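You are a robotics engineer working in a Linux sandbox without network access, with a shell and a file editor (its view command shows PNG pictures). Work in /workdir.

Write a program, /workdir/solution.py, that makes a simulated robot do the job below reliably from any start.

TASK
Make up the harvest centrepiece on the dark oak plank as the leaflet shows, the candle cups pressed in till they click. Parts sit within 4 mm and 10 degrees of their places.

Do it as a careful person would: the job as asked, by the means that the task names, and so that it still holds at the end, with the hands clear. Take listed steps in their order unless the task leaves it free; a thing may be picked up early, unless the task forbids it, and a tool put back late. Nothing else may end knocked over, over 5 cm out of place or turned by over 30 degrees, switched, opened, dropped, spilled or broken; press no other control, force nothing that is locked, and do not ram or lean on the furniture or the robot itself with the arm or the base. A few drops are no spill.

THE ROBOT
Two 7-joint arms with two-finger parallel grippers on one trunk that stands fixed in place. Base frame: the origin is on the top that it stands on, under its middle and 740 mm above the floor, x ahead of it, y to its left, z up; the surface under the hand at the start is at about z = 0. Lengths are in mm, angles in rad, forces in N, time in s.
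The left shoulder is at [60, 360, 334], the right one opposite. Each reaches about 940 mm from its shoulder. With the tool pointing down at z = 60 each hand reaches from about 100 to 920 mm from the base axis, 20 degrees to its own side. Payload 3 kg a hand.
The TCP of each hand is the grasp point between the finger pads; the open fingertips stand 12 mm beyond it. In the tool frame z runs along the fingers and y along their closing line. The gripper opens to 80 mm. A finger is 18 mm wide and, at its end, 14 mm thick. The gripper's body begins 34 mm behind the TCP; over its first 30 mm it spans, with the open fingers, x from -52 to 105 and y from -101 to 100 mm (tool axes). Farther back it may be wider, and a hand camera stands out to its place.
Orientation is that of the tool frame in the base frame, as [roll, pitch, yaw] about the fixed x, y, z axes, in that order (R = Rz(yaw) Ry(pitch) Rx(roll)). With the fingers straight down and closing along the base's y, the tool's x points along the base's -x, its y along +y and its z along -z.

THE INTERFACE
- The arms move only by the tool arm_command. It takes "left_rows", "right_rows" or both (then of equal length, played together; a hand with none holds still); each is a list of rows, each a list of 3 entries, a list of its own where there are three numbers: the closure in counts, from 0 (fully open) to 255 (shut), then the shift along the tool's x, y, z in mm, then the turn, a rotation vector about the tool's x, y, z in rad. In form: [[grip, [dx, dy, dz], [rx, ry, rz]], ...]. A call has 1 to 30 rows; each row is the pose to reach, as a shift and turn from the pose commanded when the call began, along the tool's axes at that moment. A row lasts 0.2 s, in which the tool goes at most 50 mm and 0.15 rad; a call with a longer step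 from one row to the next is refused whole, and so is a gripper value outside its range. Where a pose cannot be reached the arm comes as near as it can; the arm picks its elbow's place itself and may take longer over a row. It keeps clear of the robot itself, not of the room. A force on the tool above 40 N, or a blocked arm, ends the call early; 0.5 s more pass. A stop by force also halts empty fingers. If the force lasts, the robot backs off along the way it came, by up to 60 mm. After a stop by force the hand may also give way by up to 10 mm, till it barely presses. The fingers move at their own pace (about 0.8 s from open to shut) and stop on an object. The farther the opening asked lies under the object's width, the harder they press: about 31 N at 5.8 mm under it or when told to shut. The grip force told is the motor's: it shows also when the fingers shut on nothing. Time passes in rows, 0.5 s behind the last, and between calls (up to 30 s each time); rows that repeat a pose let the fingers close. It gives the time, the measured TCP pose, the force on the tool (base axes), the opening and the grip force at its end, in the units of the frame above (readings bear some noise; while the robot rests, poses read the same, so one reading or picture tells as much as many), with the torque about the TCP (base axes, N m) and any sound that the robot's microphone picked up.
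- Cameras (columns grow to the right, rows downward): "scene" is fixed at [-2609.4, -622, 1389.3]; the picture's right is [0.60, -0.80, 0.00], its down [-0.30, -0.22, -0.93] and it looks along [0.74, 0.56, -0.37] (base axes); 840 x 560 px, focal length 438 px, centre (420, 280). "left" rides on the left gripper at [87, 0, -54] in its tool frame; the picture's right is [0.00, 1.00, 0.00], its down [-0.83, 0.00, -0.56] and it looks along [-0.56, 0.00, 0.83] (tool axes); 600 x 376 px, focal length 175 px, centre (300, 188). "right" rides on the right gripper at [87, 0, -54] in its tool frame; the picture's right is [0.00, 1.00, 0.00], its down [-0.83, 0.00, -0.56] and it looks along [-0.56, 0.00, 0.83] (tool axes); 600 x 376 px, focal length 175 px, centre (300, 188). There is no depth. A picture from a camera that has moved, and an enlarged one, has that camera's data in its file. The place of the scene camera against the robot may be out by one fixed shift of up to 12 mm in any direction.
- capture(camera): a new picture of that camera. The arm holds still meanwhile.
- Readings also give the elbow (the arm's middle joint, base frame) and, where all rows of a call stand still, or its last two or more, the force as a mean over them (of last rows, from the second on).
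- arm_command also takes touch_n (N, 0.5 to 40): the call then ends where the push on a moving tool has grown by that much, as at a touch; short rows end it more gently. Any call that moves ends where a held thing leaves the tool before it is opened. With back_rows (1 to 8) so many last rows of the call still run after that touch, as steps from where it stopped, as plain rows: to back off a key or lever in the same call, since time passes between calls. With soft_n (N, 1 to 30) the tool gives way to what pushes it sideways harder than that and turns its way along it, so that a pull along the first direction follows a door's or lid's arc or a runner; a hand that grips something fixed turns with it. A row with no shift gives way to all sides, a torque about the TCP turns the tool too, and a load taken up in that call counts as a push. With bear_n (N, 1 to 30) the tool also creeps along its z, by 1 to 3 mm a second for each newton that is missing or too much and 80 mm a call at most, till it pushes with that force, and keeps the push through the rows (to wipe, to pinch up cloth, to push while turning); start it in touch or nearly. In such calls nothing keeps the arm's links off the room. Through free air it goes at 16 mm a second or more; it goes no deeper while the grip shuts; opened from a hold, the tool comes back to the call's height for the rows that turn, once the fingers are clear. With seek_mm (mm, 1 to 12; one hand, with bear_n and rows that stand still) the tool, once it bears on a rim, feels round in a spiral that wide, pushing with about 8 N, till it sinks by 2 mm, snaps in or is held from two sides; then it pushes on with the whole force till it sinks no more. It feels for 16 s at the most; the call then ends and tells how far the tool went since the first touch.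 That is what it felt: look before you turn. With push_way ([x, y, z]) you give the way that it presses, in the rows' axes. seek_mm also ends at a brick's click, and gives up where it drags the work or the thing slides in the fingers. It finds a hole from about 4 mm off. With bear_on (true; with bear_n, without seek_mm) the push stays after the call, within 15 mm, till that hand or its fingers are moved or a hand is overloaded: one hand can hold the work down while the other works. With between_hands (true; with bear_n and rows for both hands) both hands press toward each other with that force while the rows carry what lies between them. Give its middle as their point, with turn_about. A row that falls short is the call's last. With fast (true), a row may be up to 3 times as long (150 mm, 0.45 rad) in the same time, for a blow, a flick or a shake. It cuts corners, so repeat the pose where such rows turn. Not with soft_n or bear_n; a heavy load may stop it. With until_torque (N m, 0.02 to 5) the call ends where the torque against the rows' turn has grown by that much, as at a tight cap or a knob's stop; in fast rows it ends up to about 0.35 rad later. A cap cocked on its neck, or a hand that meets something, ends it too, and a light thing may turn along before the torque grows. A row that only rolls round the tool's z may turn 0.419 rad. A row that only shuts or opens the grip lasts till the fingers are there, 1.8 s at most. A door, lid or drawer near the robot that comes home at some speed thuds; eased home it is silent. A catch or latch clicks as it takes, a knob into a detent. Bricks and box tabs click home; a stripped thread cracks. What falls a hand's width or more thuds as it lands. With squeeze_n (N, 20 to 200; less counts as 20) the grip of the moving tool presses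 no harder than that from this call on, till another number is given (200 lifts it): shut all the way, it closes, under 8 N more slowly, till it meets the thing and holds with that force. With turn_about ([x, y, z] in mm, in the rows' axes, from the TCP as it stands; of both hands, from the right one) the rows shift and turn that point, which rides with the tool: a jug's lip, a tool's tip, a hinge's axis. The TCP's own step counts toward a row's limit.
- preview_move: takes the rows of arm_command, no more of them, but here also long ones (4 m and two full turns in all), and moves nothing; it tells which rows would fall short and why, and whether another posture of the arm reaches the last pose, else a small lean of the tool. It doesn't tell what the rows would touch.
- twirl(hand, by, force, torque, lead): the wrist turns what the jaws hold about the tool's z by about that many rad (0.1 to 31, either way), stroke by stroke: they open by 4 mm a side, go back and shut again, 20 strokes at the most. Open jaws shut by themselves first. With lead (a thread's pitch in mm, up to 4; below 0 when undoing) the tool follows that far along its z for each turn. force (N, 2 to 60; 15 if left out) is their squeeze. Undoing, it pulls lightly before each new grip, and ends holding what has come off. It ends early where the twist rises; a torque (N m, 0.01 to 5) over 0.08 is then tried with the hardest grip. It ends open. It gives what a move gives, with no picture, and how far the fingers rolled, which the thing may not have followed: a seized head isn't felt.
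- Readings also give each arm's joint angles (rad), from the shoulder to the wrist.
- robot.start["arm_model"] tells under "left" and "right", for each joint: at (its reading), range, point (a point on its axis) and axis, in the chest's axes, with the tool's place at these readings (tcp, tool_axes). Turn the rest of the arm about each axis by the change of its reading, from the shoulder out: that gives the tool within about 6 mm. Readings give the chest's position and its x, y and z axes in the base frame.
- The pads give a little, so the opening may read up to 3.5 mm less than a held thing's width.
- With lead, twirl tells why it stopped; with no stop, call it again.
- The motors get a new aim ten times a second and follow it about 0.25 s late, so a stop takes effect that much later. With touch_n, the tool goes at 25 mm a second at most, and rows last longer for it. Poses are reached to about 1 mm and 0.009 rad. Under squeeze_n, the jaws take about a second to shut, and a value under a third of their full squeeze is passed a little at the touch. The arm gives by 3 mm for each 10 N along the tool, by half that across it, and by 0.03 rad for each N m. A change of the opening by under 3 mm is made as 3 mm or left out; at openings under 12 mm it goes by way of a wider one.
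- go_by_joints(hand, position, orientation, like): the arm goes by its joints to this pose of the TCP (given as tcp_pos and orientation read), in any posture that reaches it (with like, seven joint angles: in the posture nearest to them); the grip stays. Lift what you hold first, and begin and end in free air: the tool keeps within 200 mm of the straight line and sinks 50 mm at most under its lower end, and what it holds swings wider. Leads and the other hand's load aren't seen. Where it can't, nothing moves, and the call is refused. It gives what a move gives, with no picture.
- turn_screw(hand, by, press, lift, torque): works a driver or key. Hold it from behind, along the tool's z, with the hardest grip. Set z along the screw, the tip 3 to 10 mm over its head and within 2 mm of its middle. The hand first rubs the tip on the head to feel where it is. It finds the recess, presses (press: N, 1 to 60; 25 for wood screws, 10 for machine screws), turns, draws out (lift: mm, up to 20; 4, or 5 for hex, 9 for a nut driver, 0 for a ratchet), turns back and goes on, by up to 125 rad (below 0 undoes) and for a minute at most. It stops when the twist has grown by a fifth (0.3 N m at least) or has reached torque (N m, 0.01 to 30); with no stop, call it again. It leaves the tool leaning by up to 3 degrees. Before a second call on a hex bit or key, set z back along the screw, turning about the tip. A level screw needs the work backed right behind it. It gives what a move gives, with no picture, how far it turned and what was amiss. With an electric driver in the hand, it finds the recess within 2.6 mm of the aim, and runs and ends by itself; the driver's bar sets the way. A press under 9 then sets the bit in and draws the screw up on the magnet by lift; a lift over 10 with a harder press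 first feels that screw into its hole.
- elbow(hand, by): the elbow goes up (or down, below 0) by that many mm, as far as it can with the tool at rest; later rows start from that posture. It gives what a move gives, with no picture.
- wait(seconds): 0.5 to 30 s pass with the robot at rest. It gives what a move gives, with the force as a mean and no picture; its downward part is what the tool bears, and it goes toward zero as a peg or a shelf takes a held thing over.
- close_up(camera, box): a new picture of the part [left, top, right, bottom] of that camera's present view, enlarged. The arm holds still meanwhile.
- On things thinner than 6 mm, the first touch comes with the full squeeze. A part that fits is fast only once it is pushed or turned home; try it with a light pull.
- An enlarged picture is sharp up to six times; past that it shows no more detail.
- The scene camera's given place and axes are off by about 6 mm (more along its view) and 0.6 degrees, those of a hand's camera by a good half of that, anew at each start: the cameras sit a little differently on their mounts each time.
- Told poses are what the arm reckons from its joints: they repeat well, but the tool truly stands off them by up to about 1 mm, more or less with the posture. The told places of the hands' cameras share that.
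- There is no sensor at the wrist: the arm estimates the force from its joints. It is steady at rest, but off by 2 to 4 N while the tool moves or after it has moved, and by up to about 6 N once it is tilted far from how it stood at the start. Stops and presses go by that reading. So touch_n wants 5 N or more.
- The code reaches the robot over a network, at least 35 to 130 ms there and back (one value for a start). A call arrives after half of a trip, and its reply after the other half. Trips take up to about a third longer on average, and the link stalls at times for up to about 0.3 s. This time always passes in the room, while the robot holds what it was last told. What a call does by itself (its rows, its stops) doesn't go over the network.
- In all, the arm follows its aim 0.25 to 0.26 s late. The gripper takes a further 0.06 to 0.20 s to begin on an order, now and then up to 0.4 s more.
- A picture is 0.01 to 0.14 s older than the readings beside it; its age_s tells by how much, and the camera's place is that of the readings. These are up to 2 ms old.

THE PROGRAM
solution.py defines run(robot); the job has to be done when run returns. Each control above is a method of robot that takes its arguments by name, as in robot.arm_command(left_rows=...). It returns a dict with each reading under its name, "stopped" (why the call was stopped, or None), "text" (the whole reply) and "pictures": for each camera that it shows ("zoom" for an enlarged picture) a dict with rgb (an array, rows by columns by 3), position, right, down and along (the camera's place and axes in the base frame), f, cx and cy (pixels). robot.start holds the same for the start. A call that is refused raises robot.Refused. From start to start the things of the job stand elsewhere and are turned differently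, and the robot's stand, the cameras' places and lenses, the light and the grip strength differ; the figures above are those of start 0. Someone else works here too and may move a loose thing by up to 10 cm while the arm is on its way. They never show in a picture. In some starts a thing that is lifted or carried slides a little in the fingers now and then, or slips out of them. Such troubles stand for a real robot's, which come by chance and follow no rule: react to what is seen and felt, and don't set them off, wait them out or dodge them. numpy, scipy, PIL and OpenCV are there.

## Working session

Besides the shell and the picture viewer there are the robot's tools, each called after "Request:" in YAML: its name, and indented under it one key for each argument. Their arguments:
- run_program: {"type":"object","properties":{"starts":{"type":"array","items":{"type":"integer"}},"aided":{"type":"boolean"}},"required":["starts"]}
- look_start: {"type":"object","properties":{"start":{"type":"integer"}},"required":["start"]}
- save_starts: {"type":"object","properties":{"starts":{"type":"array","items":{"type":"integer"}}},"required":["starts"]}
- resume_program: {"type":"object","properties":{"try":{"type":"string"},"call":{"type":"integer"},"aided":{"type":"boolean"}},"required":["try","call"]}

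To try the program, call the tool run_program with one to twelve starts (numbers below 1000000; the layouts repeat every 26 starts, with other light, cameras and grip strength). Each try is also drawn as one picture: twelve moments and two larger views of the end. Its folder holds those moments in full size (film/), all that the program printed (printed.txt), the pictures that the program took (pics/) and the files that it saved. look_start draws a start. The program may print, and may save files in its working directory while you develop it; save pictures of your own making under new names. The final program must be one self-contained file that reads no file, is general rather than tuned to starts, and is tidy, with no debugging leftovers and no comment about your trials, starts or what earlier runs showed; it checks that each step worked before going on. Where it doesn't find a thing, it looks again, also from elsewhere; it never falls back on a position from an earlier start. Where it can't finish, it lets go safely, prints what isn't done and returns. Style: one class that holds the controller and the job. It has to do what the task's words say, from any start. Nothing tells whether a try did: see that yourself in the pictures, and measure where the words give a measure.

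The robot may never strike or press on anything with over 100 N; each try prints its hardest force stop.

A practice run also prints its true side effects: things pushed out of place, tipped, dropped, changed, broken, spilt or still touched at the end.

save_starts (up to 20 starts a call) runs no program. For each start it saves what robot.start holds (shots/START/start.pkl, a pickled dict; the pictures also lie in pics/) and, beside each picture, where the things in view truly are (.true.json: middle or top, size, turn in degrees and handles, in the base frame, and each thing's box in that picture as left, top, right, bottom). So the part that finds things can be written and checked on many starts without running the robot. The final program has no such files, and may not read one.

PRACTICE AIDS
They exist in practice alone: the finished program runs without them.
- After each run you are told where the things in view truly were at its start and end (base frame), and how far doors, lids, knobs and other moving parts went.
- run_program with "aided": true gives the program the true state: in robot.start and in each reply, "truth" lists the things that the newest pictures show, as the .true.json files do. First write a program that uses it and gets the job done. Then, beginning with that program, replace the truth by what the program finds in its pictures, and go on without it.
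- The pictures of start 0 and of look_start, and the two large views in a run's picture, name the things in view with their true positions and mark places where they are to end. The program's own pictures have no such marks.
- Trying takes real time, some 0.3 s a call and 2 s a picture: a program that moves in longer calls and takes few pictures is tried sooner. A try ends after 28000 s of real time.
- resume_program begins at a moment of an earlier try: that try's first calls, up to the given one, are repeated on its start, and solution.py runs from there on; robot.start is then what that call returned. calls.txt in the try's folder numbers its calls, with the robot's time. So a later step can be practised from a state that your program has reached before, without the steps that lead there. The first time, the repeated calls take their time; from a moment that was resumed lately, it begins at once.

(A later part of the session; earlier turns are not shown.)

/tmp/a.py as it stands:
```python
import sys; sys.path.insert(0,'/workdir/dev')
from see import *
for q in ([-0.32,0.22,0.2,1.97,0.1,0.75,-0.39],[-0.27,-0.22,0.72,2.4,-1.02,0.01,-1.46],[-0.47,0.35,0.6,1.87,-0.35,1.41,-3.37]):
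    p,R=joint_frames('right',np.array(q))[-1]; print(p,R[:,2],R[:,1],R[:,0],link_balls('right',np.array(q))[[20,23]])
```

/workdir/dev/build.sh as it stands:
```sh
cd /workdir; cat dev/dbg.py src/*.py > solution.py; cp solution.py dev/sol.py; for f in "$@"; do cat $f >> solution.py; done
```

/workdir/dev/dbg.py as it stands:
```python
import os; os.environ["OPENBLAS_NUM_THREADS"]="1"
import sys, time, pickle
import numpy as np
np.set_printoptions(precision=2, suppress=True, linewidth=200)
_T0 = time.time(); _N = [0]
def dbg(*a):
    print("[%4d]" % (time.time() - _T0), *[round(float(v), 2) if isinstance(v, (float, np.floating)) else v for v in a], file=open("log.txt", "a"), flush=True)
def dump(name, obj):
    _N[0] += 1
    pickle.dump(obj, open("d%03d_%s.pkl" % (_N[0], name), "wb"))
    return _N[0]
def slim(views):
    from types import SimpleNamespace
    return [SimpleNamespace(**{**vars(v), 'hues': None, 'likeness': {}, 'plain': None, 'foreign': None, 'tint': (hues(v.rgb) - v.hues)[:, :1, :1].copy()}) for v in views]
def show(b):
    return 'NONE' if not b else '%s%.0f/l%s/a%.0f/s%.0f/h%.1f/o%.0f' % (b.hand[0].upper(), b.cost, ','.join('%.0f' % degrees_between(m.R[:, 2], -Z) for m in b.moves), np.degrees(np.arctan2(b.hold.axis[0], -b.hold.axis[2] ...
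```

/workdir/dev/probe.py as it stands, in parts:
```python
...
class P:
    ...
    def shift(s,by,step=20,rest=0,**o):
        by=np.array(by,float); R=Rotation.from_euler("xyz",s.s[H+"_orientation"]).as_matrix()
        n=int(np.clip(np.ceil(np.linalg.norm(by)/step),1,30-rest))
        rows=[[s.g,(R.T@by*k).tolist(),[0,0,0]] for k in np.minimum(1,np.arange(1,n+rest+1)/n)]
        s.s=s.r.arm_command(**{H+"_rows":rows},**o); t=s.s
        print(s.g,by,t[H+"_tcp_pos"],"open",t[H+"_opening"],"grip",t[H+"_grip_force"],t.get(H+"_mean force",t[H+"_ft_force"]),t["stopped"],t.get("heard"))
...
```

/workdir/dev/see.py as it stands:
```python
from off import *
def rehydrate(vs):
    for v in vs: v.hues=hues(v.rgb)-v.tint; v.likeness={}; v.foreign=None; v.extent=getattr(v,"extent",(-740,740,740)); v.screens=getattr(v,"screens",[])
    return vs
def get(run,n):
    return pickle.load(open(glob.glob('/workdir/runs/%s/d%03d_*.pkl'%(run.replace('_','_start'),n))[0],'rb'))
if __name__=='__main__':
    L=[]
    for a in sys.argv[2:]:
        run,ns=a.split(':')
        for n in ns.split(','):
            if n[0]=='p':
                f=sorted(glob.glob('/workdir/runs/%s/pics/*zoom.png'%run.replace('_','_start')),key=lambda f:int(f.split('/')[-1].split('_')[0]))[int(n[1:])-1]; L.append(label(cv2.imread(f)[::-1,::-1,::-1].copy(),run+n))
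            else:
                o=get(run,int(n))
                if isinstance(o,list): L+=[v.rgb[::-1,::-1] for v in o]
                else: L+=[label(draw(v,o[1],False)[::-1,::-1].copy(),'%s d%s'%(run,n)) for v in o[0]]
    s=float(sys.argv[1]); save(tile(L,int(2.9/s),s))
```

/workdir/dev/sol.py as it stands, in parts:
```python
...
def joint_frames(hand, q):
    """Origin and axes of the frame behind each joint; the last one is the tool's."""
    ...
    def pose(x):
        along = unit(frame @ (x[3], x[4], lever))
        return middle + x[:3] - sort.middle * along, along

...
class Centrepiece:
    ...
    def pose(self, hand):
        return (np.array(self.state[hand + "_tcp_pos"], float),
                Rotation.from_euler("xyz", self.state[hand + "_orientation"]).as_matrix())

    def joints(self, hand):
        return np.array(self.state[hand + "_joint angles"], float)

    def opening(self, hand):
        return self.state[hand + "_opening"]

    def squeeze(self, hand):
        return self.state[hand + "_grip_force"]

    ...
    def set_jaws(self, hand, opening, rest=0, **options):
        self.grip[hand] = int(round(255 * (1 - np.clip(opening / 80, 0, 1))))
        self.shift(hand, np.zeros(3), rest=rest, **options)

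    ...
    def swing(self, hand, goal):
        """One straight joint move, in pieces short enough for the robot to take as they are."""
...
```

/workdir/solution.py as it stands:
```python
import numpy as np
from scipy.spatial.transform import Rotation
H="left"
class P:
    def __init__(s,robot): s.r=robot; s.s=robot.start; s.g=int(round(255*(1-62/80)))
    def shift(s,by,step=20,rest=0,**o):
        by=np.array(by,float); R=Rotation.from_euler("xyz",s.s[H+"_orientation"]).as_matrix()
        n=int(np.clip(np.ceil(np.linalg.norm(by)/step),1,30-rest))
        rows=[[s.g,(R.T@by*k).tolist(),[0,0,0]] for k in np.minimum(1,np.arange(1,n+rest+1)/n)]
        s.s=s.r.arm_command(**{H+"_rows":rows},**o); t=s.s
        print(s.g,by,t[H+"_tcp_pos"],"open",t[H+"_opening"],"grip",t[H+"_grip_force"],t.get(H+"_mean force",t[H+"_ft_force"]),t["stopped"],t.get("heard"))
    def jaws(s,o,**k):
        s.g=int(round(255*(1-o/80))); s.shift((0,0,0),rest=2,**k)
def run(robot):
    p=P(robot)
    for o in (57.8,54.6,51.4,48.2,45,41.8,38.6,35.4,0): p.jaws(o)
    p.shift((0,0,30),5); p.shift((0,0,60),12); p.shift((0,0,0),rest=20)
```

```bash
cd /workdir && python3 - <<'E'
import glob,re,collections
D=collections.defaultdict(list)
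for f in sorted(glob.glob('/workdir/runs/0[123]*_start*/log.txt')):
    L=open(f).read().split('\n'); cur=None
    for i,l in enumerate(L):
        m=re.search(r'===== (\w+ gourd)',l)
        if m: cur=m[1]
        elif '=====' in l: cur=None
        m=re.search(r' shut (\S+) (\S+)',l)
        if m and cur:
            nx=[re.search(r'open (\S+)',x) for x in L[i:i+8] if 'measured ' in x and ' open ' in x]
            D[cur,f[14:17]=='032'].append((float(m[1]),float(m[2]),nx[0][1] if nx else '',f[23:25]))
for k in sorted(D): print(k,len(D[k]),' '.join('%.1f/%.0f>%s(%s)'%v for v in sorted(D[k])),'\n')
E
```

```text
('green gourd', False) 82 4.1/20>(31) 4.4/17>(28) 39.6/18>39.6(31) 39.8/18>38.8(44) 40.1/19>(31) 40.2/19>(31) 40.3/17>40.3(36) 40.3/19>(31) 40.4/18>(31) 40.6/16>40.6(28) 40.8/18>(26) 40.8/19>40.4(32) 40.9/17>(31) 40.9/19>(59) 40.9/20>40.6(59) 41.0/17>(31) 41.0/18>(31) 41.0/18>(31) 41.0/19>(31) 41.1/17>(26) 41.1/17>41.1(36) 41.5/17>(31) 41.6/17>(33) 41.6/18>41.6(43) 41.6/18>(39) 41.6/18>42.0(39) 41.6/18>41.6(41) 41.7/18>41.7(46) 41.9/18>(35) 41.9/19>(47) 42.0/16>(24) 42.0/17>41.6(39) 42.0/17>42.0(39) 42.0/17>(32) 42.0/17>(41) 42.0/18>(39) 42.1/15>42.1(27) 42.1/16>(27) 42.2/15>42.2(52) 42.2/16>(28) 42.2/16>(36) 42.2/16>(52) 42.2/17>(36) 42.2/17>42.2(30) 42.2/18>(47) 42.3/17>42.3(46) 42.3/17>42.3(33) 42.3/18>(40) 42.3/18>42.0(39) 42.4/17>42.3(40) 42.4/18>(51) 42.4/18>42.1(35) 42.4/18>42.4(51) 42.4/18>(48) 42.5/16>(30) 42.5/17>(30) 42.5/17>42.5(37) 42.6/16>(24) 42.6/16>42.6(28) 42.6/16>42.4(24) 42.6/17>(37) 42.6/18>42.6(29) 42.6/18>(42) 42.6/19>42.6(49) 42.7/17>42.7(39) 42.7/17>42.3(39) 42.8/14>(55) 42.8/16>42.8(30) 42.8/16>42.8(45) 42.8/17>42.8(55) 42.8/17>(34) 42.8/18>(48) 42.8/18>42.6(42) 42.8/18>42.8(12) 42.9/18>(29) 43.0/17>(39) 43.0/17>(39) 43.0/18>43.0(64) 43.1/17>(46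) 43.1/17>42.8(34) 43.2/18>43.2(48) 43.2/19>43.2(48) 

('green gourd', True) 30 38.0/22>(72) 38.6/15>(72) 40.0/10>40.0(66) 40.0/10>(66) 40.9/20>(72) 41.6/13>(72) 41.9/14>41.9(73) 42.3/17>42.3(41) 42.5/15>(52) 42.7/19>42.7(52) 42.8/8>(72) 42.9/7>(72) 43.0/9>(74) 43.1/7>(72) 43.1/7>(73) 43.2/8>43.2(55) 43.3/7>(72) 43.3/7>(68) 43.3/10>43.3(69) 43.4/7>(41) 43.4/7>43.4(44) 43.4/7>(73) 43.4/9>(73) 43.5/7>43.5(68) 43.5/10>43.5(71) 43.6/8>(55) 43.6/8>(55) 43.7/13>(74) 44.0/8>(65) 44.0/10>44.0(65) 

('orange gourd', False) 43 38.2/18>(35) 41.5/18>(44) 42.2/19>42.3(44) 42.4/18>(32) 42.5/17>42.5(36) 42.5/18>42.5(31) 42.6/18>42.6(59) 42.6/19>(34) 42.6/19>42.6(43) 42.7/18>42.7(41) 42.8/16>42.8(24) 42.9/18>42.9(36) 42.9/19>(43) 43.0/16>43.0(33) 43.0/18>43.0(39) 43.0/19>43.0(40) 43.0/19>42.7(39) 43.1/18>43.1(51) 43.2/17>43.2(26) 43.2/17>43.2(42) 43.2/19>43.2(12) 43.2/19>43.2(47) 43.2/19>43.2(32) 43.2/20>(49) 43.3/17>43.3(37) 43.3/17>43.2(31) 43.4/16>43.4(28) 43.4/17>43.4(35) 43.4/17>43.4(64) 43.5/17>43.5(49) 43.5/20>43.4(34) 43.6/16>43.6(55) 43.6/16>43.6(48) 43.6/16>43.6(48) 43.6/17>43.6(29) 43.6/18>43.4(28) 43.7/15>43.7(45) 43.7/16>43.3(27) 43.7/18>43.7(46) 43.8/16>43.8(52) 43.9/16>43.9(30) 43.9/16>43.9(30) 64.7/0>(46) 

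('orange gourd', True) 17 41.8/25>43.3(72) 42.5/24>42.5(73) 42.9/20>42.9(52) 43.0/12>43.0(44) 43.0/20>(41) 43.2/12>43.2(44) 43.3/12>(72) 43.5/12>(72) 43.5/16>43.2(71) 43.6/13>43.6(55) 43.7/10>43.7(65) 43.7/13>(73) 43.9/14>43.9(68) 43.9/16>43.7(74) 44.0/14>(69) 44.0/15>44.0(69) 44.5/7>44.5(66) 

('striped gourd', False) 38 4.6/21>(29) 40.0/17>(55) 40.6/19>40.6(59) 40.9/18>(59) 41.3/17>40.3(43) 41.6/18>41.2(29) 41.8/19>41.7(44) 41.9/18>41.9(40) 41.9/19>41.5(31) 42.0/18>42.0(32) 42.1/19>42.1(34) 42.1/20>42.1(49) 42.1/20>42.1(51) 42.2/16>42.0(37) 42.2/18>42.2(28) 42.2/18>42.2(36) 42.3/17>42.3(33) 42.4/16>42.4(48) 42.4/16>42.4(48) 42.4/18>42.4(35) 42.4/19>42.4(64) 42.5/15>42.5(27) 42.5/16>42.5(30) 42.5/17>42.2(28) 42.5/18>42.5(36) 42.6/17>(40) 42.7/16>(33) 42.7/17>42.7(41) 42.7/17>42.7(46) 42.7/18>42.3(39) 42.8/14>42.8(55) 42.8/18>42.8(12) 42.8/19>42.8(42) 42.9/14>43.1(24) 42.9/18>42.9(26) 42.9/20>42.6(47) 43.2/15>(45) 43.6/15>42.9(52) 

('striped gourd', True) 14 40.3/13>(55) 41.5/21>41.5(73) 41.6/25>(71) 42.2/14>(66) 42.8/12>(55) 42.8/14>42.8(66) 43.0/17>42.8(74) 43.2/12>43.2(55) 43.3/11>43.3(65) 43.3/14>43.3(68) 43.3/15>43.3(69) 43.4/12>43.4(41) 43.5/14>43.5(44) 43.8/14>44.0(52) 

('white gourd', False) 92 38.5/17>(39) 39.9/17>(37) 40.3/17>(36) 40.4/17>(37) 40.7/16>(36) 40.7/17>(37) 40.7/17>(37) 40.7/17>(37) 40.7/18>(36) 40.7/18>(36) 40.7/18>(36) 40.7/18>(36) 40.7/18>(36) 40.7/18>(36) 40.7/18>(36) 40.7/18>(36) 40.8/16>(37) 41.0/16>(37) 41.0/17>(37) 41.0/17>(37) 41.0/18>(37) 41.1/17>(36) 41.1/17>(36) 41.1/18>(36) 41.1/18>(36) 41.2/17>(37) 41.2/17>(37) 41.4/16>41.4(36) 41.4/16>(36) 41.4/16>(36) 41.4/17>(36) 41.4/17>(36) 41.4/18>(36) 41.4/18>41.4(36) 41.6/18>41.3(43) 41.6/18>41.6(35) 41.7/17>(37) 41.7/17>41.7(26) 41.8/16>(36) 41.8/17>(36) 41.8/17>(36) 41.8/17>(36) 41.8/18>(36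) 41.8/18>41.4(36) 41.8/18>41.8(44) 41.9/18>41.6(59) 42.0/17>42.0(52) 42.0/17>42.0(32) 42.1/17>(28) 42.1/17>(28) 42.1/17>42.1(64) 42.2/16>(36) 42.2/17>(37) 42.2/17>(36) 42.2/17>(28) 42.2/18>(36) 42.3/16>42.3(33) 42.3/17>41.6(39) 42.3/18>(41) 42.3/18>42.0(41) 42.3/19>(39) 42.4/18>42.4(46) 42.4/19>42.2(31) 42.5/15>(55) 42.5/16>42.5(30) 42.5/16>42.5(30) 42.5/16>42.5(55) 42.6/15>42.6(24) 42.6/16>42.5(28) 42.6/17>(28) 42.6/17>42.6(28) 42.6/18>42.6(12) 42.6/19>(29) 42.6/19>42.2(47) 42.6/20>(49) 42.7/18>42.6(51) 42.7/18>42.3(39) 42.8/16>42.8(48) 42.8/16>42.8(48) 42.8/17>42.1(40) 42.8/20>42.8(34) 42.9/16>42.9(27) 42.9/17>42.6(29) 42.9/19>(47) 43.0/17>43.0(49) 43.0/18>43.0(41) 43.0/19>(41) 43.0/19>(41) 43.1/17>43.2(31) 43.2/19>43.2(42) 43.5/17>43.5(45) 43.6/15>43.6(55) 

('white gourd', True) 16 42.1/21>(55) 42.5/12>42.5(66) 42.8/12>42.8(72) 42.8/13>42.8(55) 42.8/14>42.8(69) 42.9/9>42.9(52) 42.9/15>42.9(71) 43.0/11>43.0(41) 43.0/15>43.0(74) 43.2/9>(55) 43.3/11>43.3(65) 43.4/14>(44) 43.6/14>(55) 43.7/14>43.7(68) 43.7/14>(73) 43.7/14>43.7(73) 
```

```bash
cd /workdir && for r in 73 68 52 55; do grep -B7 "gourd is not in the fingers" runs/032_start$r/log.txt | cut -c1-260 | sed 's/  */ /g'; echo; done
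```

```text
[1221] examine orange gourd [ 439.02 -129.5 34.59] [-0.27 0.08 0.06] tilt 0.75 fit 0.88 29
[1226] direct 0 46.6 [0] R4/l15,16/a-16/s0/h1.1/o18/w47
[1231] check 101 0.38 0.83
[1236] shift right [0. 0. 0.] stopped in row 3 (right hand): the held thing left the tool; the commanded pose is now the measured one None [ 1.47 0.3 -0.11]
[1237] shut 43.7 12.8 [-0.18 -0.19 0.22] [1.38 0.28 0.02]
[1241] over R3/l16/a-16/s0/h1.1/o12/w47 [ 0.46 -0.08 0.4 2.67 0.33 0.78 -2.62]
[1243] SWING right stopped (right hand): the held thing left the tool; the commanded pose is now the measured one thud [ 0.46 -0.08 0.4 2.67 0.33 0.78 -2.62] [ 0.15 0.08 -0.3 0.01 0.22 -0.33 0.78]
[1245] SETBACK the orange gourd is not in the fingers
--
[1441] ===== green gourd 7 t 1456.7 cpu 170.96
[1453] examine green gourd [ 416.51 -199.45 24.09] [-3.28 -2.83 -0.59] tilt 56.71 fit 0.78 35
[1457] direct 0 44 [0] R3/l8,56/a-56/s0/h0.0/o18/w44
[1462] check 127 0.32 0.7
[1468] shut 43.1 7.2 [-0.11 0.35 -0.09] [ 0.02 -0.91 0.59]
[1472] over R2/l56/a-56/s0/h0.0/o12/w44 [ 0.56 0.43 0.23 2.08 0.5 1.47 -2.68]
[1473] SWING right stopped (right hand): the held thing left the tool; the commanded pose is now the measured one None [ 0.56 0.43 0.23 2.08 0.5 1.47 -2.68] [-0.34 -0.34 0.07 0.54 -0.12 -0.85 0.69]
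[1475] SETBACK the green gourd is not in the fingers

[1405] ===== green gourd 7 t 1379.5 cpu 157.36
[1424] examine green gourd [ 106.95 -167.28 22.28] [ 0.14 0.07 -0.59] tilt 140.67 fit 0.79 34
[1430] direct 0 44 [0] NONE
[1435] stopover R12/l38,45/a104/s0/h0.0/o18/w44
[1445] check 123 0.93 0.52
[1451] shut 43.3 7.4 [-0.05 0.48 -0.28] [0.96 1.67 0.64]
[1462] SWING right stopped (right hand): the held thing left the tool; the commanded pose is now the measured one thud [ 0.91 0.75 0.08 1.56 -0.29 1.6 -0.44] [-0.01 -0.07 0.01 0.09 -0.02 -0.06 -0.03]
[1464] SETBACK the green gourd is not in the fingers

[1262] ===== green gourd 7 t 1280.3 cpu 128.67
[1278] examine green gourd [ 227.69 -129.52 22.51] [-1.16 -0.24 1.12] tilt 132.67 fit 0.82 33
[1283] direct 0 44 [0] NONE
[1287] stopover R14/l9,37/a-128/s0/h0.0/o18/w44
[1296] check 119 0.75 0.8
[1306] shut 42.5 15.0 [ 0.01 0.22 -0.41] [0.13 1.06 0.96]
[1317] SWING right stopped (right hand): the held thing left the tool; the commanded pose is now the measured one thud [-0.24 0.31 0.07 2.31 0.73 0.95 -2.24] [ 0.34 -0.31 -0.17 0.02 -0.01 -0.04 1.09]
[1319] SETBACK the green gourd is not in the fingers

[1002] ===== white gourd 5 t 990.5 cpu 95.24
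[1017] examine white gourd [558.52 189.95 21.49] [-12.97 -12.39 -3.05] tilt 55.3 fit 0.59 24
[1021] direct 0 46 [0] L5/l31,24/a-24/s0/h0.6/o18/w46
[1026] check 87 1.15 0.82
[1033] shut 43.6 14.5 [-0.13 0.35 0.19] [1.06 0.54 0.44]
[1035] over L4/l24/a-24/s0/h0.6/o12/w46 [ 1.1 0.05 0.12 2.6 2.14 -0.18 -1.81]
[1042] SWING left stopped (left hand): the held thing left the tool; the commanded pose is now the measured one thud [ 0.83 -0.19 0.63 2.25 2.13 -0.05 -1.38] [-0.37 0.11 -0.31 0.02 -0.28 0.14 0.63]
[1043] SETBACK the white gourd is not in the fingers
--
[1423] laid [141.65 -51.86 3.63] 60.33 [0.2 1.6 0.4]
[1426] ===== green gourd 7 t 1451.0 cpu 148.56
[1445] examine green gourd [169.17 -73.82 22.78] [ 1.71 3.85 -1.64] tilt 58.42 fit 0.77 34
[1452] direct 0 44 [0] L3/l10,48/a48/s0/h0.1/o18/w44
[1459] check 125 0.77 0.61
[1465] shut 43.6 7.5 [ 0.41 -0.34 -0.53] [ 1.18 -0.64 -0.17]
[1468] shift left [ 0. 0. 60.] stopped in row 5 (left hand): the held thing left the tool; the commanded pose is now the measured one None [ 2.1 -0.5 -2.3]
[1470] SETBACK the green gourd is not in the fingers
```

```bash
cd /workdir && grep "===== orange" runs/032_start73/log.txt; awk '$2>1265 && $2<1330' runs/032_start73/calls.txt | tr '\n' ';'
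```

```text
[1209] ===== orange gourd 6 t 1199.9 cpu 143.66
[1245] ===== orange gourd 6 t 1248.2 cpu 147.05
688 1265.1 s go_by_joints;689 1265.2 s close_up;690 1268.2 s go_by_joints;691 1271.4 s go_by_joints;692 1271.5 s close_up;693 1273.6 s go_by_joints;694 1273.6 s close_up;695 1275.2 s go_by_joints;696 1275.2 s close_up;697 1277.2 s go_by_joints;698 1277.3 s close_up;699 1279.4 s go_by_joints;700 1279.4 s close_up;701 1291.1 s go_by_joints;702 1292.1 s wait;703 1292.2 s close_up;704 1293.9 s go_by_joints;705 1296.5 s go_by_joints;706 1299.1 s go_by_joints;707 1300.2 s wait;708 1300.3 s close_up;709 1304.1 s go_by_joints;710 1305.2 s wait;711 1305.2 s close_up;712 1308.5 s go_by_joints;713 1311.0 s go_by_joints;714 1314.1 s arm_command;715 1316.2 s go_by_joints;716 1318.2 s go_by_joints;717 1319.6 s arm_command;718 1320.6 s wait;719 1320.7 s close_up;720 1321.7 s arm_command;721 1326.8 s arm_command;722 1328.6 s arm_command;
```

```bash
cd /workdir && awk '$2>1215 && $2<1252' runs/032_start73/calls.txt | tr '\n' ';'
```

```text
658 1215.1 s wait;659 1215.2 s close_up;660 1217.6 s go_by_joints;661 1221.6 s go_by_joints;662 1224.0 s arm_command;663 1225.9 s go_by_joints;664 1227.7 s go_by_joints;665 1229.0 s arm_command;666 1230.1 s wait;667 1230.1 s close_up;668 1231.2 s arm_command;669 1236.3 s arm_command;670 1238.1 s arm_command;671 1239.5 s arm_command;672 1240.8 s arm_command;673 1242.6 s arm_command;674 1244.2 s arm_command;675 1245.9 s go_by_joints;676 1247.1 s arm_command;677 1248.2 s arm_command;678 1249.8 s go_by_joints;
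```

```bash
cd /workdir && cat > /tmp/t73.py <<'E'

def run(robot):
    c = Centrepiece(robot); H = "right"
    def show(t): print(t, c.state["time"], c.opening(H), c.squeeze(H), c.state["stopped"], c.state.get("heard"))
    c.grip[H] = int(round(255 * (1 - 41.2 / 80)))
    if MODE: c.set_jaws(H, 0, rest=2)
    c.shift(H, 30 * Z, step=5); show(1)
    c.shift(H, 60 * Z, step=12); show(2)
    q0 = c.joints(H)
    for k in range(4):
        c.swing(H, np.array([0.46, -0.08, 0.4, 2.67, 0.33, 0.78, -2.62])); show(3)
        c.swing(H, q0); show(4)
E
(cat /tmp/t73.py; echo "MODE=0") > /tmp/a.py; sh dev/build.sh /tmp/a.py
```

```text
(no output)
```

Request:
resume_program:
  try: "032_start73"
  call: 672

```text
start 73: the program ran to its end; ended at 1263 s after 10 calls; force stops 0; side effects: none; picture: runs/042_start73/film.png
truly, at the start (base frame, mm): oak plank middle [258.0, -21.0, 23.0], turned 85.0 degrees; short candle middle [358.0, 306.0, 63.0], turned -106.0 degrees; tall candle middle [379.0, 378.0, 83.0], turned -106.0 degrees; short candle middle [337.0, 234.0, 63.0], turned -106.0 degrees; white gourd middle [459.0, -425.0, 23.0], turned -70.0 degrees; orange gourd middle [439.0, -130.0, 28.0], turned 70.0 degrees; green gourd middle [391.0, -191.0, 28.0], turned 64.0 degrees; striped gourd middle [247.0, -551.0, 31.0], turned 146.0 degrees; heather posy middle [409.0, -534.0, 14.0], turned -172.0 degrees; heather posy middle [392.0, -309.0, 14.0], turned 28.0 degrees; candle cup middle [464.0, 348.0, 21.0], turned -43.0 degrees; candle cup middle [386.0, 23.0, 21.0], turned -22.0 degrees; centrepiece leaflet middle [604.0, 89.0, 133.0], turned -91.0 degrees; gourd block middle [282.0, -394.0, 17.0], turned -71.0 degrees; candle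 block middle [324.0, 316.0, 17.0], turned -106.0 degrees
truly, at the end (base frame, mm): oak plank middle [257.0, -20.0, 23.0], turned 85.0 degrees; short candle middle [240.0, 111.0, 107.0], turned -173.0 degrees; tall candle middle [230.0, -18.0, 127.0], turned -93.0 degrees; short candle middle [219.0, -148.0, 107.0], turned -159.0 degrees; white gourd middle [277.0, -147.0, 53.0], turned 73.0 degrees; orange gourd middle [373.0, -83.0, 18.0], turned 97.0 degrees; green gourd middle [391.0, -191.0, 28.0], turned 64.0 degrees; striped gourd middle [247.0, -551.0, 31.0], turned 146.0 degrees; heather posy middle [232.0, 51.0, 81.0], turned -74.0 degrees; heather posy middle [224.0, -84.0, 81.0], turned -93.0 degrees; candle cup middle [240.0, 111.0, 51.0], turned 109.0 degrees; candle cup middle [229.0, -18.0, 51.0], turned -59.0 degrees; candle cup middle [218.0, -148.0, 51.0], turned -175.0 degrees; centrepiece leaflet middle [604.0, 89.0, 133.0], turned -91.0 degrees; gourd block middle [282.0, -394.0, 17.0], turned -71.0 degrees
1 1242.6 43.7 13.0 None None
2 1244.1 43.7 13.4 None None
3 1245.9 40.9 0.1 stopped (right hand): the held thing left the tool; the commanded pose is now the measured one thud
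4 1247.4 40.9 0.0 None None
3 1250.0 40.9 0.1 None None
4 1252.5 40.9 0.0 None None
3 1255.1 40.9 0.0 None None
4 1257.6 40.9 0.1 None None
3 1260.2 40.9 0.0 None None
4 1262.7 40.9 0.0 None None
```

```bash
cd /workdir && (sed 's/if MODE: c.set_jaws(H, 0, rest=2)/if MODE: c.grip[H]=255/' /tmp/t73.py; echo "MODE=1") > /tmp/a.py; sh dev/build.sh /tmp/a.py
```

```text
(no output)
```

Request:
resume_program:
  try: "032_start73"
  call: 672

```text
start 73: the program ran to its end; ended at 1265 s after 10 calls; force stops 0; side effects: cp orange is still touched; picture: runs/043_start73/film.png
truly, at the start (base frame, mm): oak plank middle [258.0, -21.0, 23.0], turned 85.0 degrees; short candle middle [358.0, 306.0, 63.0], turned -106.0 degrees; tall candle middle [379.0, 378.0, 83.0], turned -106.0 degrees; short candle middle [337.0, 234.0, 63.0], turned -106.0 degrees; white gourd middle [459.0, -425.0, 23.0], turned -70.0 degrees; orange gourd middle [439.0, -130.0, 28.0], turned 70.0 degrees; green gourd middle [391.0, -191.0, 28.0], turned 64.0 degrees; striped gourd middle [247.0, -551.0, 31.0], turned 146.0 degrees; heather posy middle [409.0, -534.0, 14.0], turned -172.0 degrees; heather posy middle [392.0, -309.0, 14.0], turned 28.0 degrees; candle cup middle [464.0, 348.0, 21.0], turned -43.0 degrees; candle cup middle [386.0, 23.0, 21.0], turned -22.0 degrees; centrepiece leaflet middle [604.0, 89.0, 133.0], turned -91.0 degrees; gourd block middle [282.0, -394.0, 17.0], turned -71.0 degrees; candle block middle [324.0, 316.0, 17.0], turned -106.0 degrees
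truly, at the end (base frame, mm): oak plank middle [257.0, -20.0, 23.0], turned 85.0 degrees; short candle middle [240.0, 111.0, 107.0], turned -173.0 degrees; tall candle middle [230.0, -18.0, 127.0], turned -93.0 degrees; short candle middle [219.0, -148.0, 107.0], turned -159.0 degrees; white gourd middle [277.0, -147.0, 53.0], turned 73.0 degrees; orange gourd middle [439.0, -131.0, 115.0], turned 72.0 degrees; green gourd middle [391.0, -191.0, 28.0], turned 64.0 degrees; striped gourd middle [247.0, -551.0, 31.0], turned 146.0 degrees; heather posy middle [232.0, 51.0, 81.0], turned -74.0 degrees; heather posy middle [224.0, -84.0, 81.0], turned -93.0 degrees; candle cup middle [240.0, 111.0, 51.0], turned 109.0 degrees; candle cup middle [229.0, -18.0, 51.0], turned -59.0 degrees; candle cup middle [218.0, -148.0, 51.0], turned -175.0 degrees; centrepiece leaflet middle [604.0, 89.0, 133.0], turned -91.0 degrees; gourd block middle [282.0, -394.0, 17.0], turned -71.0 degrees
1 1242.6 43.4 16.7 None None
2 1244.1 43.4 17.1 None None
3 1246.7 43.4 16.6 None None
4 1249.2 43.4 16.8 None None
3 1251.8 43.4 16.1 None None
4 1254.3 43.1 16.1 None None
3 1256.9 43.1 15.7 None None
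4 1259.4 43.1 16.0 None None
3 1262.0 43.1 16.2 None None
4 1264.5 43.1 16.3 None None
```

```bash
cd /workdir && cat > /tmp/a.py <<'E'

def run(robot):
    c = Centrepiece(robot); H = "right"
    def show(t):
        z = robot.capture(camera=H); g = [x for x in z["truth"] if "orange" in x["name"]]
        p, R = c.pose(H)
        print(t, c.state["time"], c.opening(H), c.squeeze(H), c.state["stopped"], c.state.get("heard"), g and (R.T @ (np.array(g[0]["centre"]) - p), g[0].get("tilt")))
    c.grip[H] = int(round(255 * (1 - 41.2 / 80)))
    c.shift(H, 30 * Z, step=5); show(1)
    c.shift(H, 60 * Z, step=12); show(2)
    q0 = c.joints(H); q1 = np.array([0.46, -0.08, 0.4, 2.67, 0.33, 0.78, -2.62])
    print(q0, q1, joint_frames(H, q1)[-1][0] - c.pose(H)[0])
    for k in range(1, 9):
        c.swing(H, q0 + (q1 - q0) * k / 8); show(3)
    for k in range(3):
        c.swing(H, q0); show(4)
        c.swing(H, q1); show(5)
E
sh dev/build.sh /tmp/a.py
```

```text
(no output)
```

Request:
resume_program:
  try: "032_start73"
  call: 672
  aided: true

```text
start 73: the program ran to its end; ended at 1269 s after 32 calls; force stops 0; side effects: cp orange is still touched; picture: runs/044_start73/film.png
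truly, at the start (base frame, mm): oak plank middle [258.0, -21.0, 23.0], turned 85.0 degrees; short candle middle [358.0, 306.0, 63.0], turned -106.0 degrees; tall candle middle [379.0, 378.0, 83.0], turned -106.0 degrees; short candle middle [337.0, 234.0, 63.0], turned -106.0 degrees; white gourd middle [459.0, -425.0, 23.0], turned -70.0 degrees; orange gourd middle [439.0, -130.0, 28.0], turned 70.0 degrees; green gourd middle [391.0, -191.0, 28.0], turned 64.0 degrees; striped gourd middle [247.0, -551.0, 31.0], turned 146.0 degrees; heather posy middle [409.0, -534.0, 14.0], turned -172.0 degrees; heather posy middle [392.0, -309.0, 14.0], turned 28.0 degrees; candle cup middle [464.0, 348.0, 21.0], turned -43.0 degrees; candle cup middle [386.0, 23.0, 21.0], turned -22.0 degrees; centrepiece leaflet middle [604.0, 89.0, 133.0], turned -91.0 degrees; gourd block middle [282.0, -394.0, 17.0], turned -71.0 degrees; candle block middle [324.0, 316.0, 17.0], turned -106.0 degrees
truly, at the end (base frame, mm): oak plank middle [257.0, -20.0, 23.0], turned 85.0 degrees; short candle middle [240.0, 111.0, 107.0], turned -173.0 degrees; tall candle middle [230.0, -18.0, 127.0], turned -93.0 degrees; short candle middle [219.0, -148.0, 107.0], turned -159.0 degrees; white gourd middle [277.0, -147.0, 53.0], turned 73.0 degrees; orange gourd middle [283.0, -67.0, 135.0], turned -176.0 degrees; green gourd middle [391.0, -191.0, 28.0], turned 64.0 degrees; striped gourd middle [247.0, -551.0, 31.0], turned 146.0 degrees; heather posy middle [232.0, 51.0, 81.0], turned -74.0 degrees; heather posy middle [224.0, -84.0, 81.0], turned -93.0 degrees; candle cup middle [240.0, 111.0, 51.0], turned 109.0 degrees; candle cup middle [229.0, -18.0, 51.0], turned -59.0 degrees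; candle cup middle [218.0, -148.0, 51.0], turned -175.0 degrees; gourd block middle [282.0, -394.0, 17.0], turned -71.0 degrees; centrepiece leaflet middle [604.0, 89.0, 133.0], turned -91.0 degrees; candle block middle [324.0, 316.0, 17.0], turned -106.0 degrees
1 1242.6 43.7 13.0 None None (array([ 1.38, -0.35, 14.88]), 0)
2 1244.2 43.7 13.1 None None (array([ 1.43, -0.07, 14.75]), 0)
[ 0.58  0.05  0.01  2.68  0.69  0.23 -1.29] [ 0.46 -0.08  0.4   2.67  0.33  0.78 -2.62] [-152.21   66.25   16.89]
3 1245.2 43.7 12.9 None None (array([ 1.15, -0.7 , 15.11]), 1)
3 1246.3 43.7 13.1 None None (array([ 2.21, -0.24, 14.3 ]), 1)
3 1247.3 43.7 12.5 None None (array([ 1.23, -0.5 , 14.64]), 2)
3 1248.5 43.7 12.8 None None (array([ 1.64, -0.62, 14.32]), 2)
3 1249.6 43.7 12.8 None None (array([ 2.41, -0.34, 14.76]), 2)
3 1250.7 43.7 13.2 None None (array([ 2.49, -1.02, 14.53]), 2)
3 1251.8 43.7 12.8 None None (array([ 1.81,  0.66, 14.64]), 1)
3 1252.9 43.7 12.7 None None (array([ 2.44, -0.  , 14.81]), 1)
4 1255.5 43.7 12.5 None None (array([ 2.11, -0.7 , 14.89]), 0)
5 1258.1 43.7 13.5 None None (array([ 1.78,  0.08, 14.39]), 1)
4 1260.8 43.7 13.4 None None (array([ 1.77, -0.2 , 14.56]), 0)
5 1263.4 43.7 13.4 None None (array([ 2.64,  0.17, 14.65]), 1)
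4 1266.0 43.7 12.9 None None (array([ 1.2 , -0.4 , 14.62]), 0)
5 1268.6 43.7 13.0 None None (array([ 1.78,  0.24, 14.69]), 1)
```

```bash
cd /workdir && (sed 's/if MODE: c.set_jaws(H, 0, rest=2)/if MODE: c.grip[H]+=10/; s/range(4)/range(1)/' /tmp/t73.py; echo "MODE=1") > /tmp/a.py; sh dev/build.sh /tmp/a.py
```

```text
(no output)
```

Request:
resume_program:
  try: "032_start73"
  call: 672

```text
start 73: the program ran to its end; ended at 1249 s after 4 calls; force stops 0; side effects: cp orange is still touched; picture: runs/045_start73/film.png
truly, at the start (base frame, mm): oak plank middle [258.0, -21.0, 23.0], turned 85.0 degrees; short candle middle [358.0, 306.0, 63.0], turned -106.0 degrees; tall candle middle [379.0, 378.0, 83.0], turned -106.0 degrees; short candle middle [337.0, 234.0, 63.0], turned -106.0 degrees; white gourd middle [459.0, -425.0, 23.0], turned -70.0 degrees; orange gourd middle [439.0, -130.0, 28.0], turned 70.0 degrees; green gourd middle [391.0, -191.0, 28.0], turned 64.0 degrees; striped gourd middle [247.0, -551.0, 31.0], turned 146.0 degrees; heather posy middle [409.0, -534.0, 14.0], turned -172.0 degrees; heather posy middle [392.0, -309.0, 14.0], turned 28.0 degrees; candle cup middle [464.0, 348.0, 21.0], turned -43.0 degrees; candle cup middle [386.0, 23.0, 21.0], turned -22.0 degrees; centrepiece leaflet middle [604.0, 89.0, 133.0], turned -91.0 degrees; gourd block middle [282.0, -394.0, 17.0], turned -71.0 degrees; candle block middle [324.0, 316.0, 17.0], turned -106.0 degrees
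truly, at the end (base frame, mm): oak plank middle [257.0, -20.0, 23.0], turned 85.0 degrees; short candle middle [240.0, 111.0, 107.0], turned -173.0 degrees; tall candle middle [230.0, -18.0, 127.0], turned -93.0 degrees; short candle middle [219.0, -148.0, 107.0], turned -159.0 degrees; white gourd middle [277.0, -147.0, 53.0], turned 73.0 degrees; orange gourd middle [439.0, -130.0, 119.0], turned 70.0 degrees; green gourd middle [391.0, -191.0, 28.0], turned 64.0 degrees; striped gourd middle [247.0, -551.0, 31.0], turned 146.0 degrees; heather posy middle [232.0, 51.0, 81.0], turned -74.0 degrees; heather posy middle [224.0, -84.0, 81.0], turned -93.0 degrees; candle cup middle [240.0, 111.0, 51.0], turned 109.0 degrees; candle cup middle [229.0, -18.0, 51.0], turned -59.0 degrees; candle cup middle [218.0, -148.0, 51.0], turned -175.0 degrees; centrepiece leaflet middle [604.0, 89.0, 133.0], turned -91.0 degrees; gourd block middle [282.0, -394.0, 17.0], turned -71.0 degrees
1 1242.6 43.4 16.7 None None
2 1244.1 43.4 17.1 None None
3 1246.7 43.4 16.7 None None
4 1249.2 43.4 17.0 None None
```

```bash
cd /workdir && python3 - <<'E'
import glob,re,collections
for f in sorted(glob.glob('/workdir/runs/032_start*/log.txt')):
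    L=open(f).read().split('\n'); cur=None; out=[]
    for i,l in enumerate(L):
        m=re.search(r'===== (\w+) gourd \d t (\S+)',l)
        if m: cur=m[1]; t=m[2]
        elif '=====' in l: cur=None
        m=re.search(r'(direct|stopover).* ([LR])\d+/',l)
        if m: h=m[2]
        m=re.search(r' shut (\S+) (\S+)',l)
        if m and cur: out.append('%s%s %s/%s%s'%(cur[0],h,m[1],m[2],'*' if 'left the tool' in L[i-1] else '')+('@'+t if float(m[2])>20 else ''))
    print(f[23:25],'  '.join(out))
E
```

```text
41 wR 43.0/11.1  oR 43.0/19.6*  gR 43.4/6.8  gR 42.3/17.4*  sR 43.4/11.8
44 wR 43.4/13.8  oL 43.0/11.5  oR 43.2/11.8  gL 43.4/6.8  sR 43.5/14.3
52 wR 42.9/9.0  oR 42.9/20.1*@1143.0  gR 42.5/15.0  gR 42.7/19.2*  sR 43.8/14.3
55 wR 43.2/9.2  wL 43.6/14.5  wR 42.1/21.3*@1045.4  wR 42.8/13.4  oR 43.6/12.8  gR 43.6/8.3  gL 43.6/7.5  gL 43.2/8.4  sR 40.3/12.7  sR 42.8/11.6*  sR 43.2/11.8
65 wR 43.3/10.7  oR 43.7/9.5  gR 44.0/8.1*  gR 44.0/9.5  sR 43.3/10.6
66 wL 42.5/11.9  oR 44.5/6.6*  gR 40.0/10.3  gR 40.0/9.8  sR 42.2/13.8*  sL 42.8/14.4
68 wR 43.7/13.5  oR 43.9/13.7  gR 43.3/7.4  gL 43.5/7.2  sR 43.3/13.9*
69 wR 42.8/13.5  oR 44.0/13.5  oR 44.0/14.7  gL 43.3/9.6  sL 43.3/15.2
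71 wR 42.9/14.8  oR 43.5/15.5  gL 43.5/9.6  sR 41.6/24.7*@1293.6
72 wR 42.8/11.9  oL 43.5/11.5  oL 43.3/12.5  oL 41.8/24.7*@1411.4  gR 40.9/20.1*@1516.1  gR 38.0/22.2*@1557.2  gR 38.6/14.9  gL 42.8/7.9  gL 43.1/6.8  gR 41.6/13.2  gR 43.3/6.7  gL 42.9/7.0
73 wR 43.7/13.7  wR 43.7/14.3  oR 43.7/12.8*  oR 42.5/24.0*@1248.2  gR 43.4/7.2  gR 43.1/7.2  gL 43.4/8.9  gR 41.9/14.4  sR 41.5/21.3*@1773.3
74 wR 43.0/15.4  oR 43.9/16.3  gL 43.7/12.7  gR 43.0/8.9  sR 43.0/16.6
```

```bash
cd /workdir && cat > solution.py <<'E'
H="right"
def run(robot):
    def rd(s): return "%.1f/%.0f"%(s[H+"_opening"],s[H+"_grip_force"])
    def step(g,n=3):
        t=T[0]; s=robot.arm_command(right_rows=[[g,[0,0,0],[0,0,0]]]*n); o="%.1f(%.1fs)%s %s"%(80-g/3.1875,s["time"]-t,"*" if s["stopped"] else "",rd(s))
        if s[H+"_grip_force"]>1 or s["stopped"]:
            s=robot.wait(seconds=0.5); o+=" "+rd(s)
            s=robot.wait(seconds=1); o+=" "+rd(s)
        T[0]=s["time"]; return o,s[H+"_grip_force"]
    T=[robot.start["time"]]
    for size in (10,12):
      for ph in range(0,size,2):
        step(70); out=[]
        for g in range(90+ph,150,size):
            o,f=step(g); out.append(o)
            if f>14: break
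        print(" | ".join(out))
E
```

```text
(no output)
```

Request:
resume_program:
  try: "032_start73"
  call: 672

```text
start 73: the program ran to its end; ended at 1394 s after 116 calls; force stops 0; side effects: cp orange is still touched; picture: runs/046_start73/film.png
truly, at the start (base frame, mm): oak plank middle [258.0, -21.0, 23.0], turned 85.0 degrees; short candle middle [358.0, 306.0, 63.0], turned -106.0 degrees; tall candle middle [379.0, 378.0, 83.0], turned -106.0 degrees; short candle middle [337.0, 234.0, 63.0], turned -106.0 degrees; white gourd middle [459.0, -425.0, 23.0], turned -70.0 degrees; orange gourd middle [439.0, -130.0, 28.0], turned 70.0 degrees; green gourd middle [391.0, -191.0, 28.0], turned 64.0 degrees; striped gourd middle [247.0, -551.0, 31.0], turned 146.0 degrees; heather posy middle [409.0, -534.0, 14.0], turned -172.0 degrees; heather posy middle [392.0, -309.0, 14.0], turned 28.0 degrees; candle cup middle [464.0, 348.0, 21.0], turned -43.0 degrees; candle cup middle [386.0, 23.0, 21.0], turned -22.0 degrees; centrepiece leaflet middle [604.0, 89.0, 133.0], turned -91.0 degrees; gourd block middle [282.0, -394.0, 17.0], turned -71.0 degrees; candle block middle [324.0, 316.0, 17.0], turned -106.0 degrees
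truly, at the end (base frame, mm): oak plank middle [257.0, -20.0, 23.0], turned 85.0 degrees; short candle middle [240.0, 111.0, 107.0], turned -173.0 degrees; tall candle middle [230.0, -18.0, 127.0], turned -93.0 degrees; short candle middle [219.0, -148.0, 107.0], turned -159.0 degrees; white gourd middle [277.0, -147.0, 53.0], turned 73.0 degrees; orange gourd middle [438.0, -130.0, 28.0], turned 70.0 degrees; green gourd middle [391.0, -191.0, 28.0], turned 64.0 degrees; striped gourd middle [247.0, -551.0, 31.0], turned 146.0 degrees; heather posy middle [232.0, 51.0, 81.0], turned -74.0 degrees; heather posy middle [224.0, -84.0, 81.0], turned -93.0 degrees; candle cup middle [240.0, 111.0, 51.0], turned 109.0 degrees; candle cup middle [229.0, -18.0, 51.0], turned -59.0 degrees; candle cup middle [218.0, -148.0, 51.0], turned -175.0 degrees; centrepiece leaflet middle [604.0, 89.0, 133.0], turned -91.0 degrees; gourd block middle [282.0, -394.0, 17.0], turned -71.0 degrees
51.8(1.3s) 51.8/0 | 48.6(1.2s) 48.7/0 | 45.5(1.1s) 45.0/5 45.0/5 45.0/5 | 42.4(1.3s) 44.3/9 44.3/9 44.3/10 | 39.2(1.4s) 43.4/16 43.4/16 43.4/17
51.1(1.4s) 51.5/0 | 48.0(1.2s) 48.4/0 | 44.9(1.1s) 45.6/3 45.6/4 45.6/3 | 41.7(1.4s) 44.0/12 44.0/12 44.0/12 | 38.6(1.2s) 43.4/17 43.4/17 43.4/16
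50.5(1.9s) 49.3/0 | 47.4(1.2s) 46.5/0 | 44.2(1.3s) 45.3/5 45.3/5 45.3/5 | 41.1(1.5s) 43.7/14 43.7/13 43.7/14 | 38.0(1.1s) 43.4/16 43.4/17 43.4/17
49.9(1.3s) 49.3/0 | 46.7(1.2s) 46.5/1 | 43.6(1.4s) 45.0/7 45.0/7 45.0/7 | 40.5(1.3s) 43.7/15 43.7/14 43.7/14 | 37.3(1.2s) 43.4/17 43.4/17 43.4/17
49.3(1.3s) 49.6/0 | 46.1(1.2s) 46.2/2 46.2/2 46.2/2 | 43.0(1.8s) 44.6/8 44.6/7 44.6/7 | 39.8(1.3s) 43.4/17 43.4/16 43.4/16
51.8(1.3s) 51.1/0 | 48.0(1.2s) 48.4/0 | 44.2(1.6s)* 42.8/24 42.8/25 42.8/24
51.1(1.3s) 50.8/0 | 47.4(1.2s) 47.7/0 | 43.6(1.4s) 45.3/5 45.3/4 45.3/5 | 39.8(1.2s) 43.4/15 43.4/16 43.4/15
50.5(1.8s) 49.6/0 | 46.7(1.2s) 46.5/0 | 43.0(1.5s) 44.6/9 44.6/9 44.6/8 | 39.2(1.4s) 43.4/17 43.4/17 43.4/17
49.9(1.3s) 49.3/0 | 46.1(1.2s) 45.3/5 45.3/5 45.3/5 | 42.4(1.4s) 44.3/10 44.3/9 44.3/9 | 38.6(1.3s) 43.4/17 43.4/18 43.4/18
49.3(1.3s) 49.3/0 | 45.5(1.2s) 45.9/2 45.9/2 45.9/2 | 41.7(1.4s) 44.0/12 44.0/12 44.0/12 | 38.0(1.1s) 43.4/16 43.4/16 43.4/16
48.6(1.4s) 48.4/0 | 44.9(1.1s) 45.6/3 45.6/3 45.6/3 | 41.1(1.4s) 43.7/13 43.7/12 43.7/13 | 37.3(1.2s) 43.4/16 43.4/16 43.4/16
```

```bash
cd /workdir && cat > solution.py <<'E'
H="right"
def run(robot):
    def rd(s): return "%.1f/%.0f"%(s[H+"_opening"],s[H+"_grip_force"])
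    def step(g,n=4):
        t=T[0]; s=robot.arm_command(**{H+"_rows":[[g,[0,0,0],[0,0,0]]]*n}); T[0]=s["time"]
        return ("*" if s["stopped"] else "")+rd(s)
    T=[robot.start["time"]]
    for g,n in ((255,12),(134,30),(128,20)):
        out=[]
        for k in range(n):
            step(50+(k*7)%40); out.append(step(g))
        print(g," ".join(out))
E
```

```text
(no output)
```

Request:
resume_program:
  try: "032_start73"
  call: 672

```text
start 73: the program ran to its end; ended at 1468 s after 124 calls; force stops 0; side effects: none; picture: runs/047_start73/film.png
truly, at the start (base frame, mm): oak plank middle [258.0, -21.0, 23.0], turned 85.0 degrees; short candle middle [358.0, 306.0, 63.0], turned -106.0 degrees; tall candle middle [379.0, 378.0, 83.0], turned -106.0 degrees; short candle middle [337.0, 234.0, 63.0], turned -106.0 degrees; white gourd middle [459.0, -425.0, 23.0], turned -70.0 degrees; orange gourd middle [439.0, -130.0, 28.0], turned 70.0 degrees; green gourd middle [391.0, -191.0, 28.0], turned 64.0 degrees; striped gourd middle [247.0, -551.0, 31.0], turned 146.0 degrees; heather posy middle [409.0, -534.0, 14.0], turned -172.0 degrees; heather posy middle [392.0, -309.0, 14.0], turned 28.0 degrees; candle cup middle [464.0, 348.0, 21.0], turned -43.0 degrees; candle cup middle [386.0, 23.0, 21.0], turned -22.0 degrees; centrepiece leaflet middle [604.0, 89.0, 133.0], turned -91.0 degrees; gourd block middle [282.0, -394.0, 17.0], turned -71.0 degrees; candle block middle [324.0, 316.0, 17.0], turned -106.0 degrees
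truly, at the end (base frame, mm): oak plank middle [257.0, -20.0, 23.0], turned 85.0 degrees; short candle middle [240.0, 111.0, 107.0], turned -173.0 degrees; tall candle middle [230.0, -18.0, 127.0], turned -93.0 degrees; short candle middle [219.0, -148.0, 107.0], turned -159.0 degrees; white gourd middle [277.0, -147.0, 53.0], turned 73.0 degrees; orange gourd middle [449.0, -112.0, 18.0], turned 86.0 degrees; green gourd middle [391.0, -191.0, 28.0], turned 64.0 degrees; striped gourd middle [247.0, -551.0, 31.0], turned 146.0 degrees; heather posy middle [232.0, 51.0, 81.0], turned -74.0 degrees; heather posy middle [224.0, -84.0, 81.0], turned -93.0 degrees; candle cup middle [240.0, 111.0, 51.0], turned 109.0 degrees; candle cup middle [229.0, -18.0, 51.0], turned -59.0 degrees; candle cup middle [218.0, -148.0, 51.0], turned -175.0 degrees; centrepiece leaflet middle [604.0, 89.0, 133.0], turned -91.0 degrees; gourd block middle [282.0, -394.0, 17.0], turned -71.0 degrees
255 43.4/16 43.4/16 43.4/16 43.4/16 43.4/16 43.4/16 43.4/17 43.4/16 43.4/16 43.4/16 43.4/18 43.4/16
134 43.4/16 43.4/16 43.4/16 43.4/17 43.4/16 43.4/16 43.4/16 43.4/16 43.4/17 43.4/16 43.4/16 43.4/16 43.4/16 43.4/16 43.4/16 43.4/16 38.4/0 37.5/0 38.4/0 38.4/0 38.1/0 38.1/0 38.1/0 37.2/0 38.1/0 38.1/0 38.1/0 38.1/0 38.1/0 39.1/0
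128 40.3/0 40.3/0 40.0/0 40.0/0 40.0/0 40.0/0 40.0/0 40.0/0 40.0/0 40.0/0 40.3/0 40.3/0 40.3/0 40.0/0 40.0/0 40.0/0 38.8/0 39.7/0 39.7/0 38.8/0
```

```bash
cd /workdir && sed -i 's/((255,12),(134,30),(128,20))/((129,40),)/' solution.py
```

```text
(no output)
```

Request:
resume_program:
  try: "032_start73"
  call: 672

```text
start 73: the program ran to its end; ended at 1387 s after 80 calls; force stops 0; side effects: none; picture: runs/048_start73/film.png
truly, at the start (base frame, mm): oak plank middle [258.0, -21.0, 23.0], turned 85.0 degrees; short candle middle [358.0, 306.0, 63.0], turned -106.0 degrees; tall candle middle [379.0, 378.0, 83.0], turned -106.0 degrees; short candle middle [337.0, 234.0, 63.0], turned -106.0 degrees; white gourd middle [459.0, -425.0, 23.0], turned -70.0 degrees; orange gourd middle [439.0, -130.0, 28.0], turned 70.0 degrees; green gourd middle [391.0, -191.0, 28.0], turned 64.0 degrees; striped gourd middle [247.0, -551.0, 31.0], turned 146.0 degrees; heather posy middle [409.0, -534.0, 14.0], turned -172.0 degrees; heather posy middle [392.0, -309.0, 14.0], turned 28.0 degrees; candle cup middle [464.0, 348.0, 21.0], turned -43.0 degrees; candle cup middle [386.0, 23.0, 21.0], turned -22.0 degrees; centrepiece leaflet middle [604.0, 89.0, 133.0], turned -91.0 degrees; gourd block middle [282.0, -394.0, 17.0], turned -71.0 degrees; candle block middle [324.0, 316.0, 17.0], turned -106.0 degrees
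truly, at the end (base frame, mm): oak plank middle [257.0, -20.0, 23.0], turned 85.0 degrees; short candle middle [240.0, 111.0, 107.0], turned -173.0 degrees; tall candle middle [230.0, -18.0, 127.0], turned -93.0 degrees; short candle middle [219.0, -148.0, 107.0], turned -159.0 degrees; white gourd middle [277.0, -147.0, 53.0], turned 73.0 degrees; orange gourd middle [445.0, -112.0, 18.0], turned 102.0 degrees; green gourd middle [391.0, -191.0, 28.0], turned 64.0 degrees; striped gourd middle [247.0, -551.0, 31.0], turned 146.0 degrees; heather posy middle [232.0, 51.0, 81.0], turned -74.0 degrees; heather posy middle [224.0, -84.0, 81.0], turned -93.0 degrees; candle cup middle [240.0, 111.0, 51.0], turned 109.0 degrees; candle cup middle [229.0, -18.0, 51.0], turned -59.0 degrees; candle cup middle [218.0, -148.0, 51.0], turned -175.0 degrees; centrepiece leaflet middle [604.0, 89.0, 133.0], turned -91.0 degrees; gourd block middle [282.0, -394.0, 17.0], turned -71.0 degrees
129 43.4/16 43.4/16 43.4/16 43.4/16 43.4/16 43.4/16 43.4/17 43.4/16 43.4/16 43.4/16 43.4/18 43.4/16 43.4/16 43.4/17 43.4/16 43.4/18 43.4/16 43.4/16 43.4/16 43.4/17 43.4/16 43.4/17 43.4/16 43.4/16 43.4/16 43.4/16 39.4/0 39.4/0 39.4/0 39.4/0 39.4/0 39.4/0 39.4/0 39.1/0 39.1/0 39.1/0 40.0/0 40.0/0 40.0/0 40.0/0
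```

```bash
cd /workdir && sed -i 's/((129,40),)/((136,8),)/; s/H="right"/H="left"/; s/step(50+(k\*7)%40)/step(57+(k*7)%20)/' solution.py
```

```text
(no output)
```

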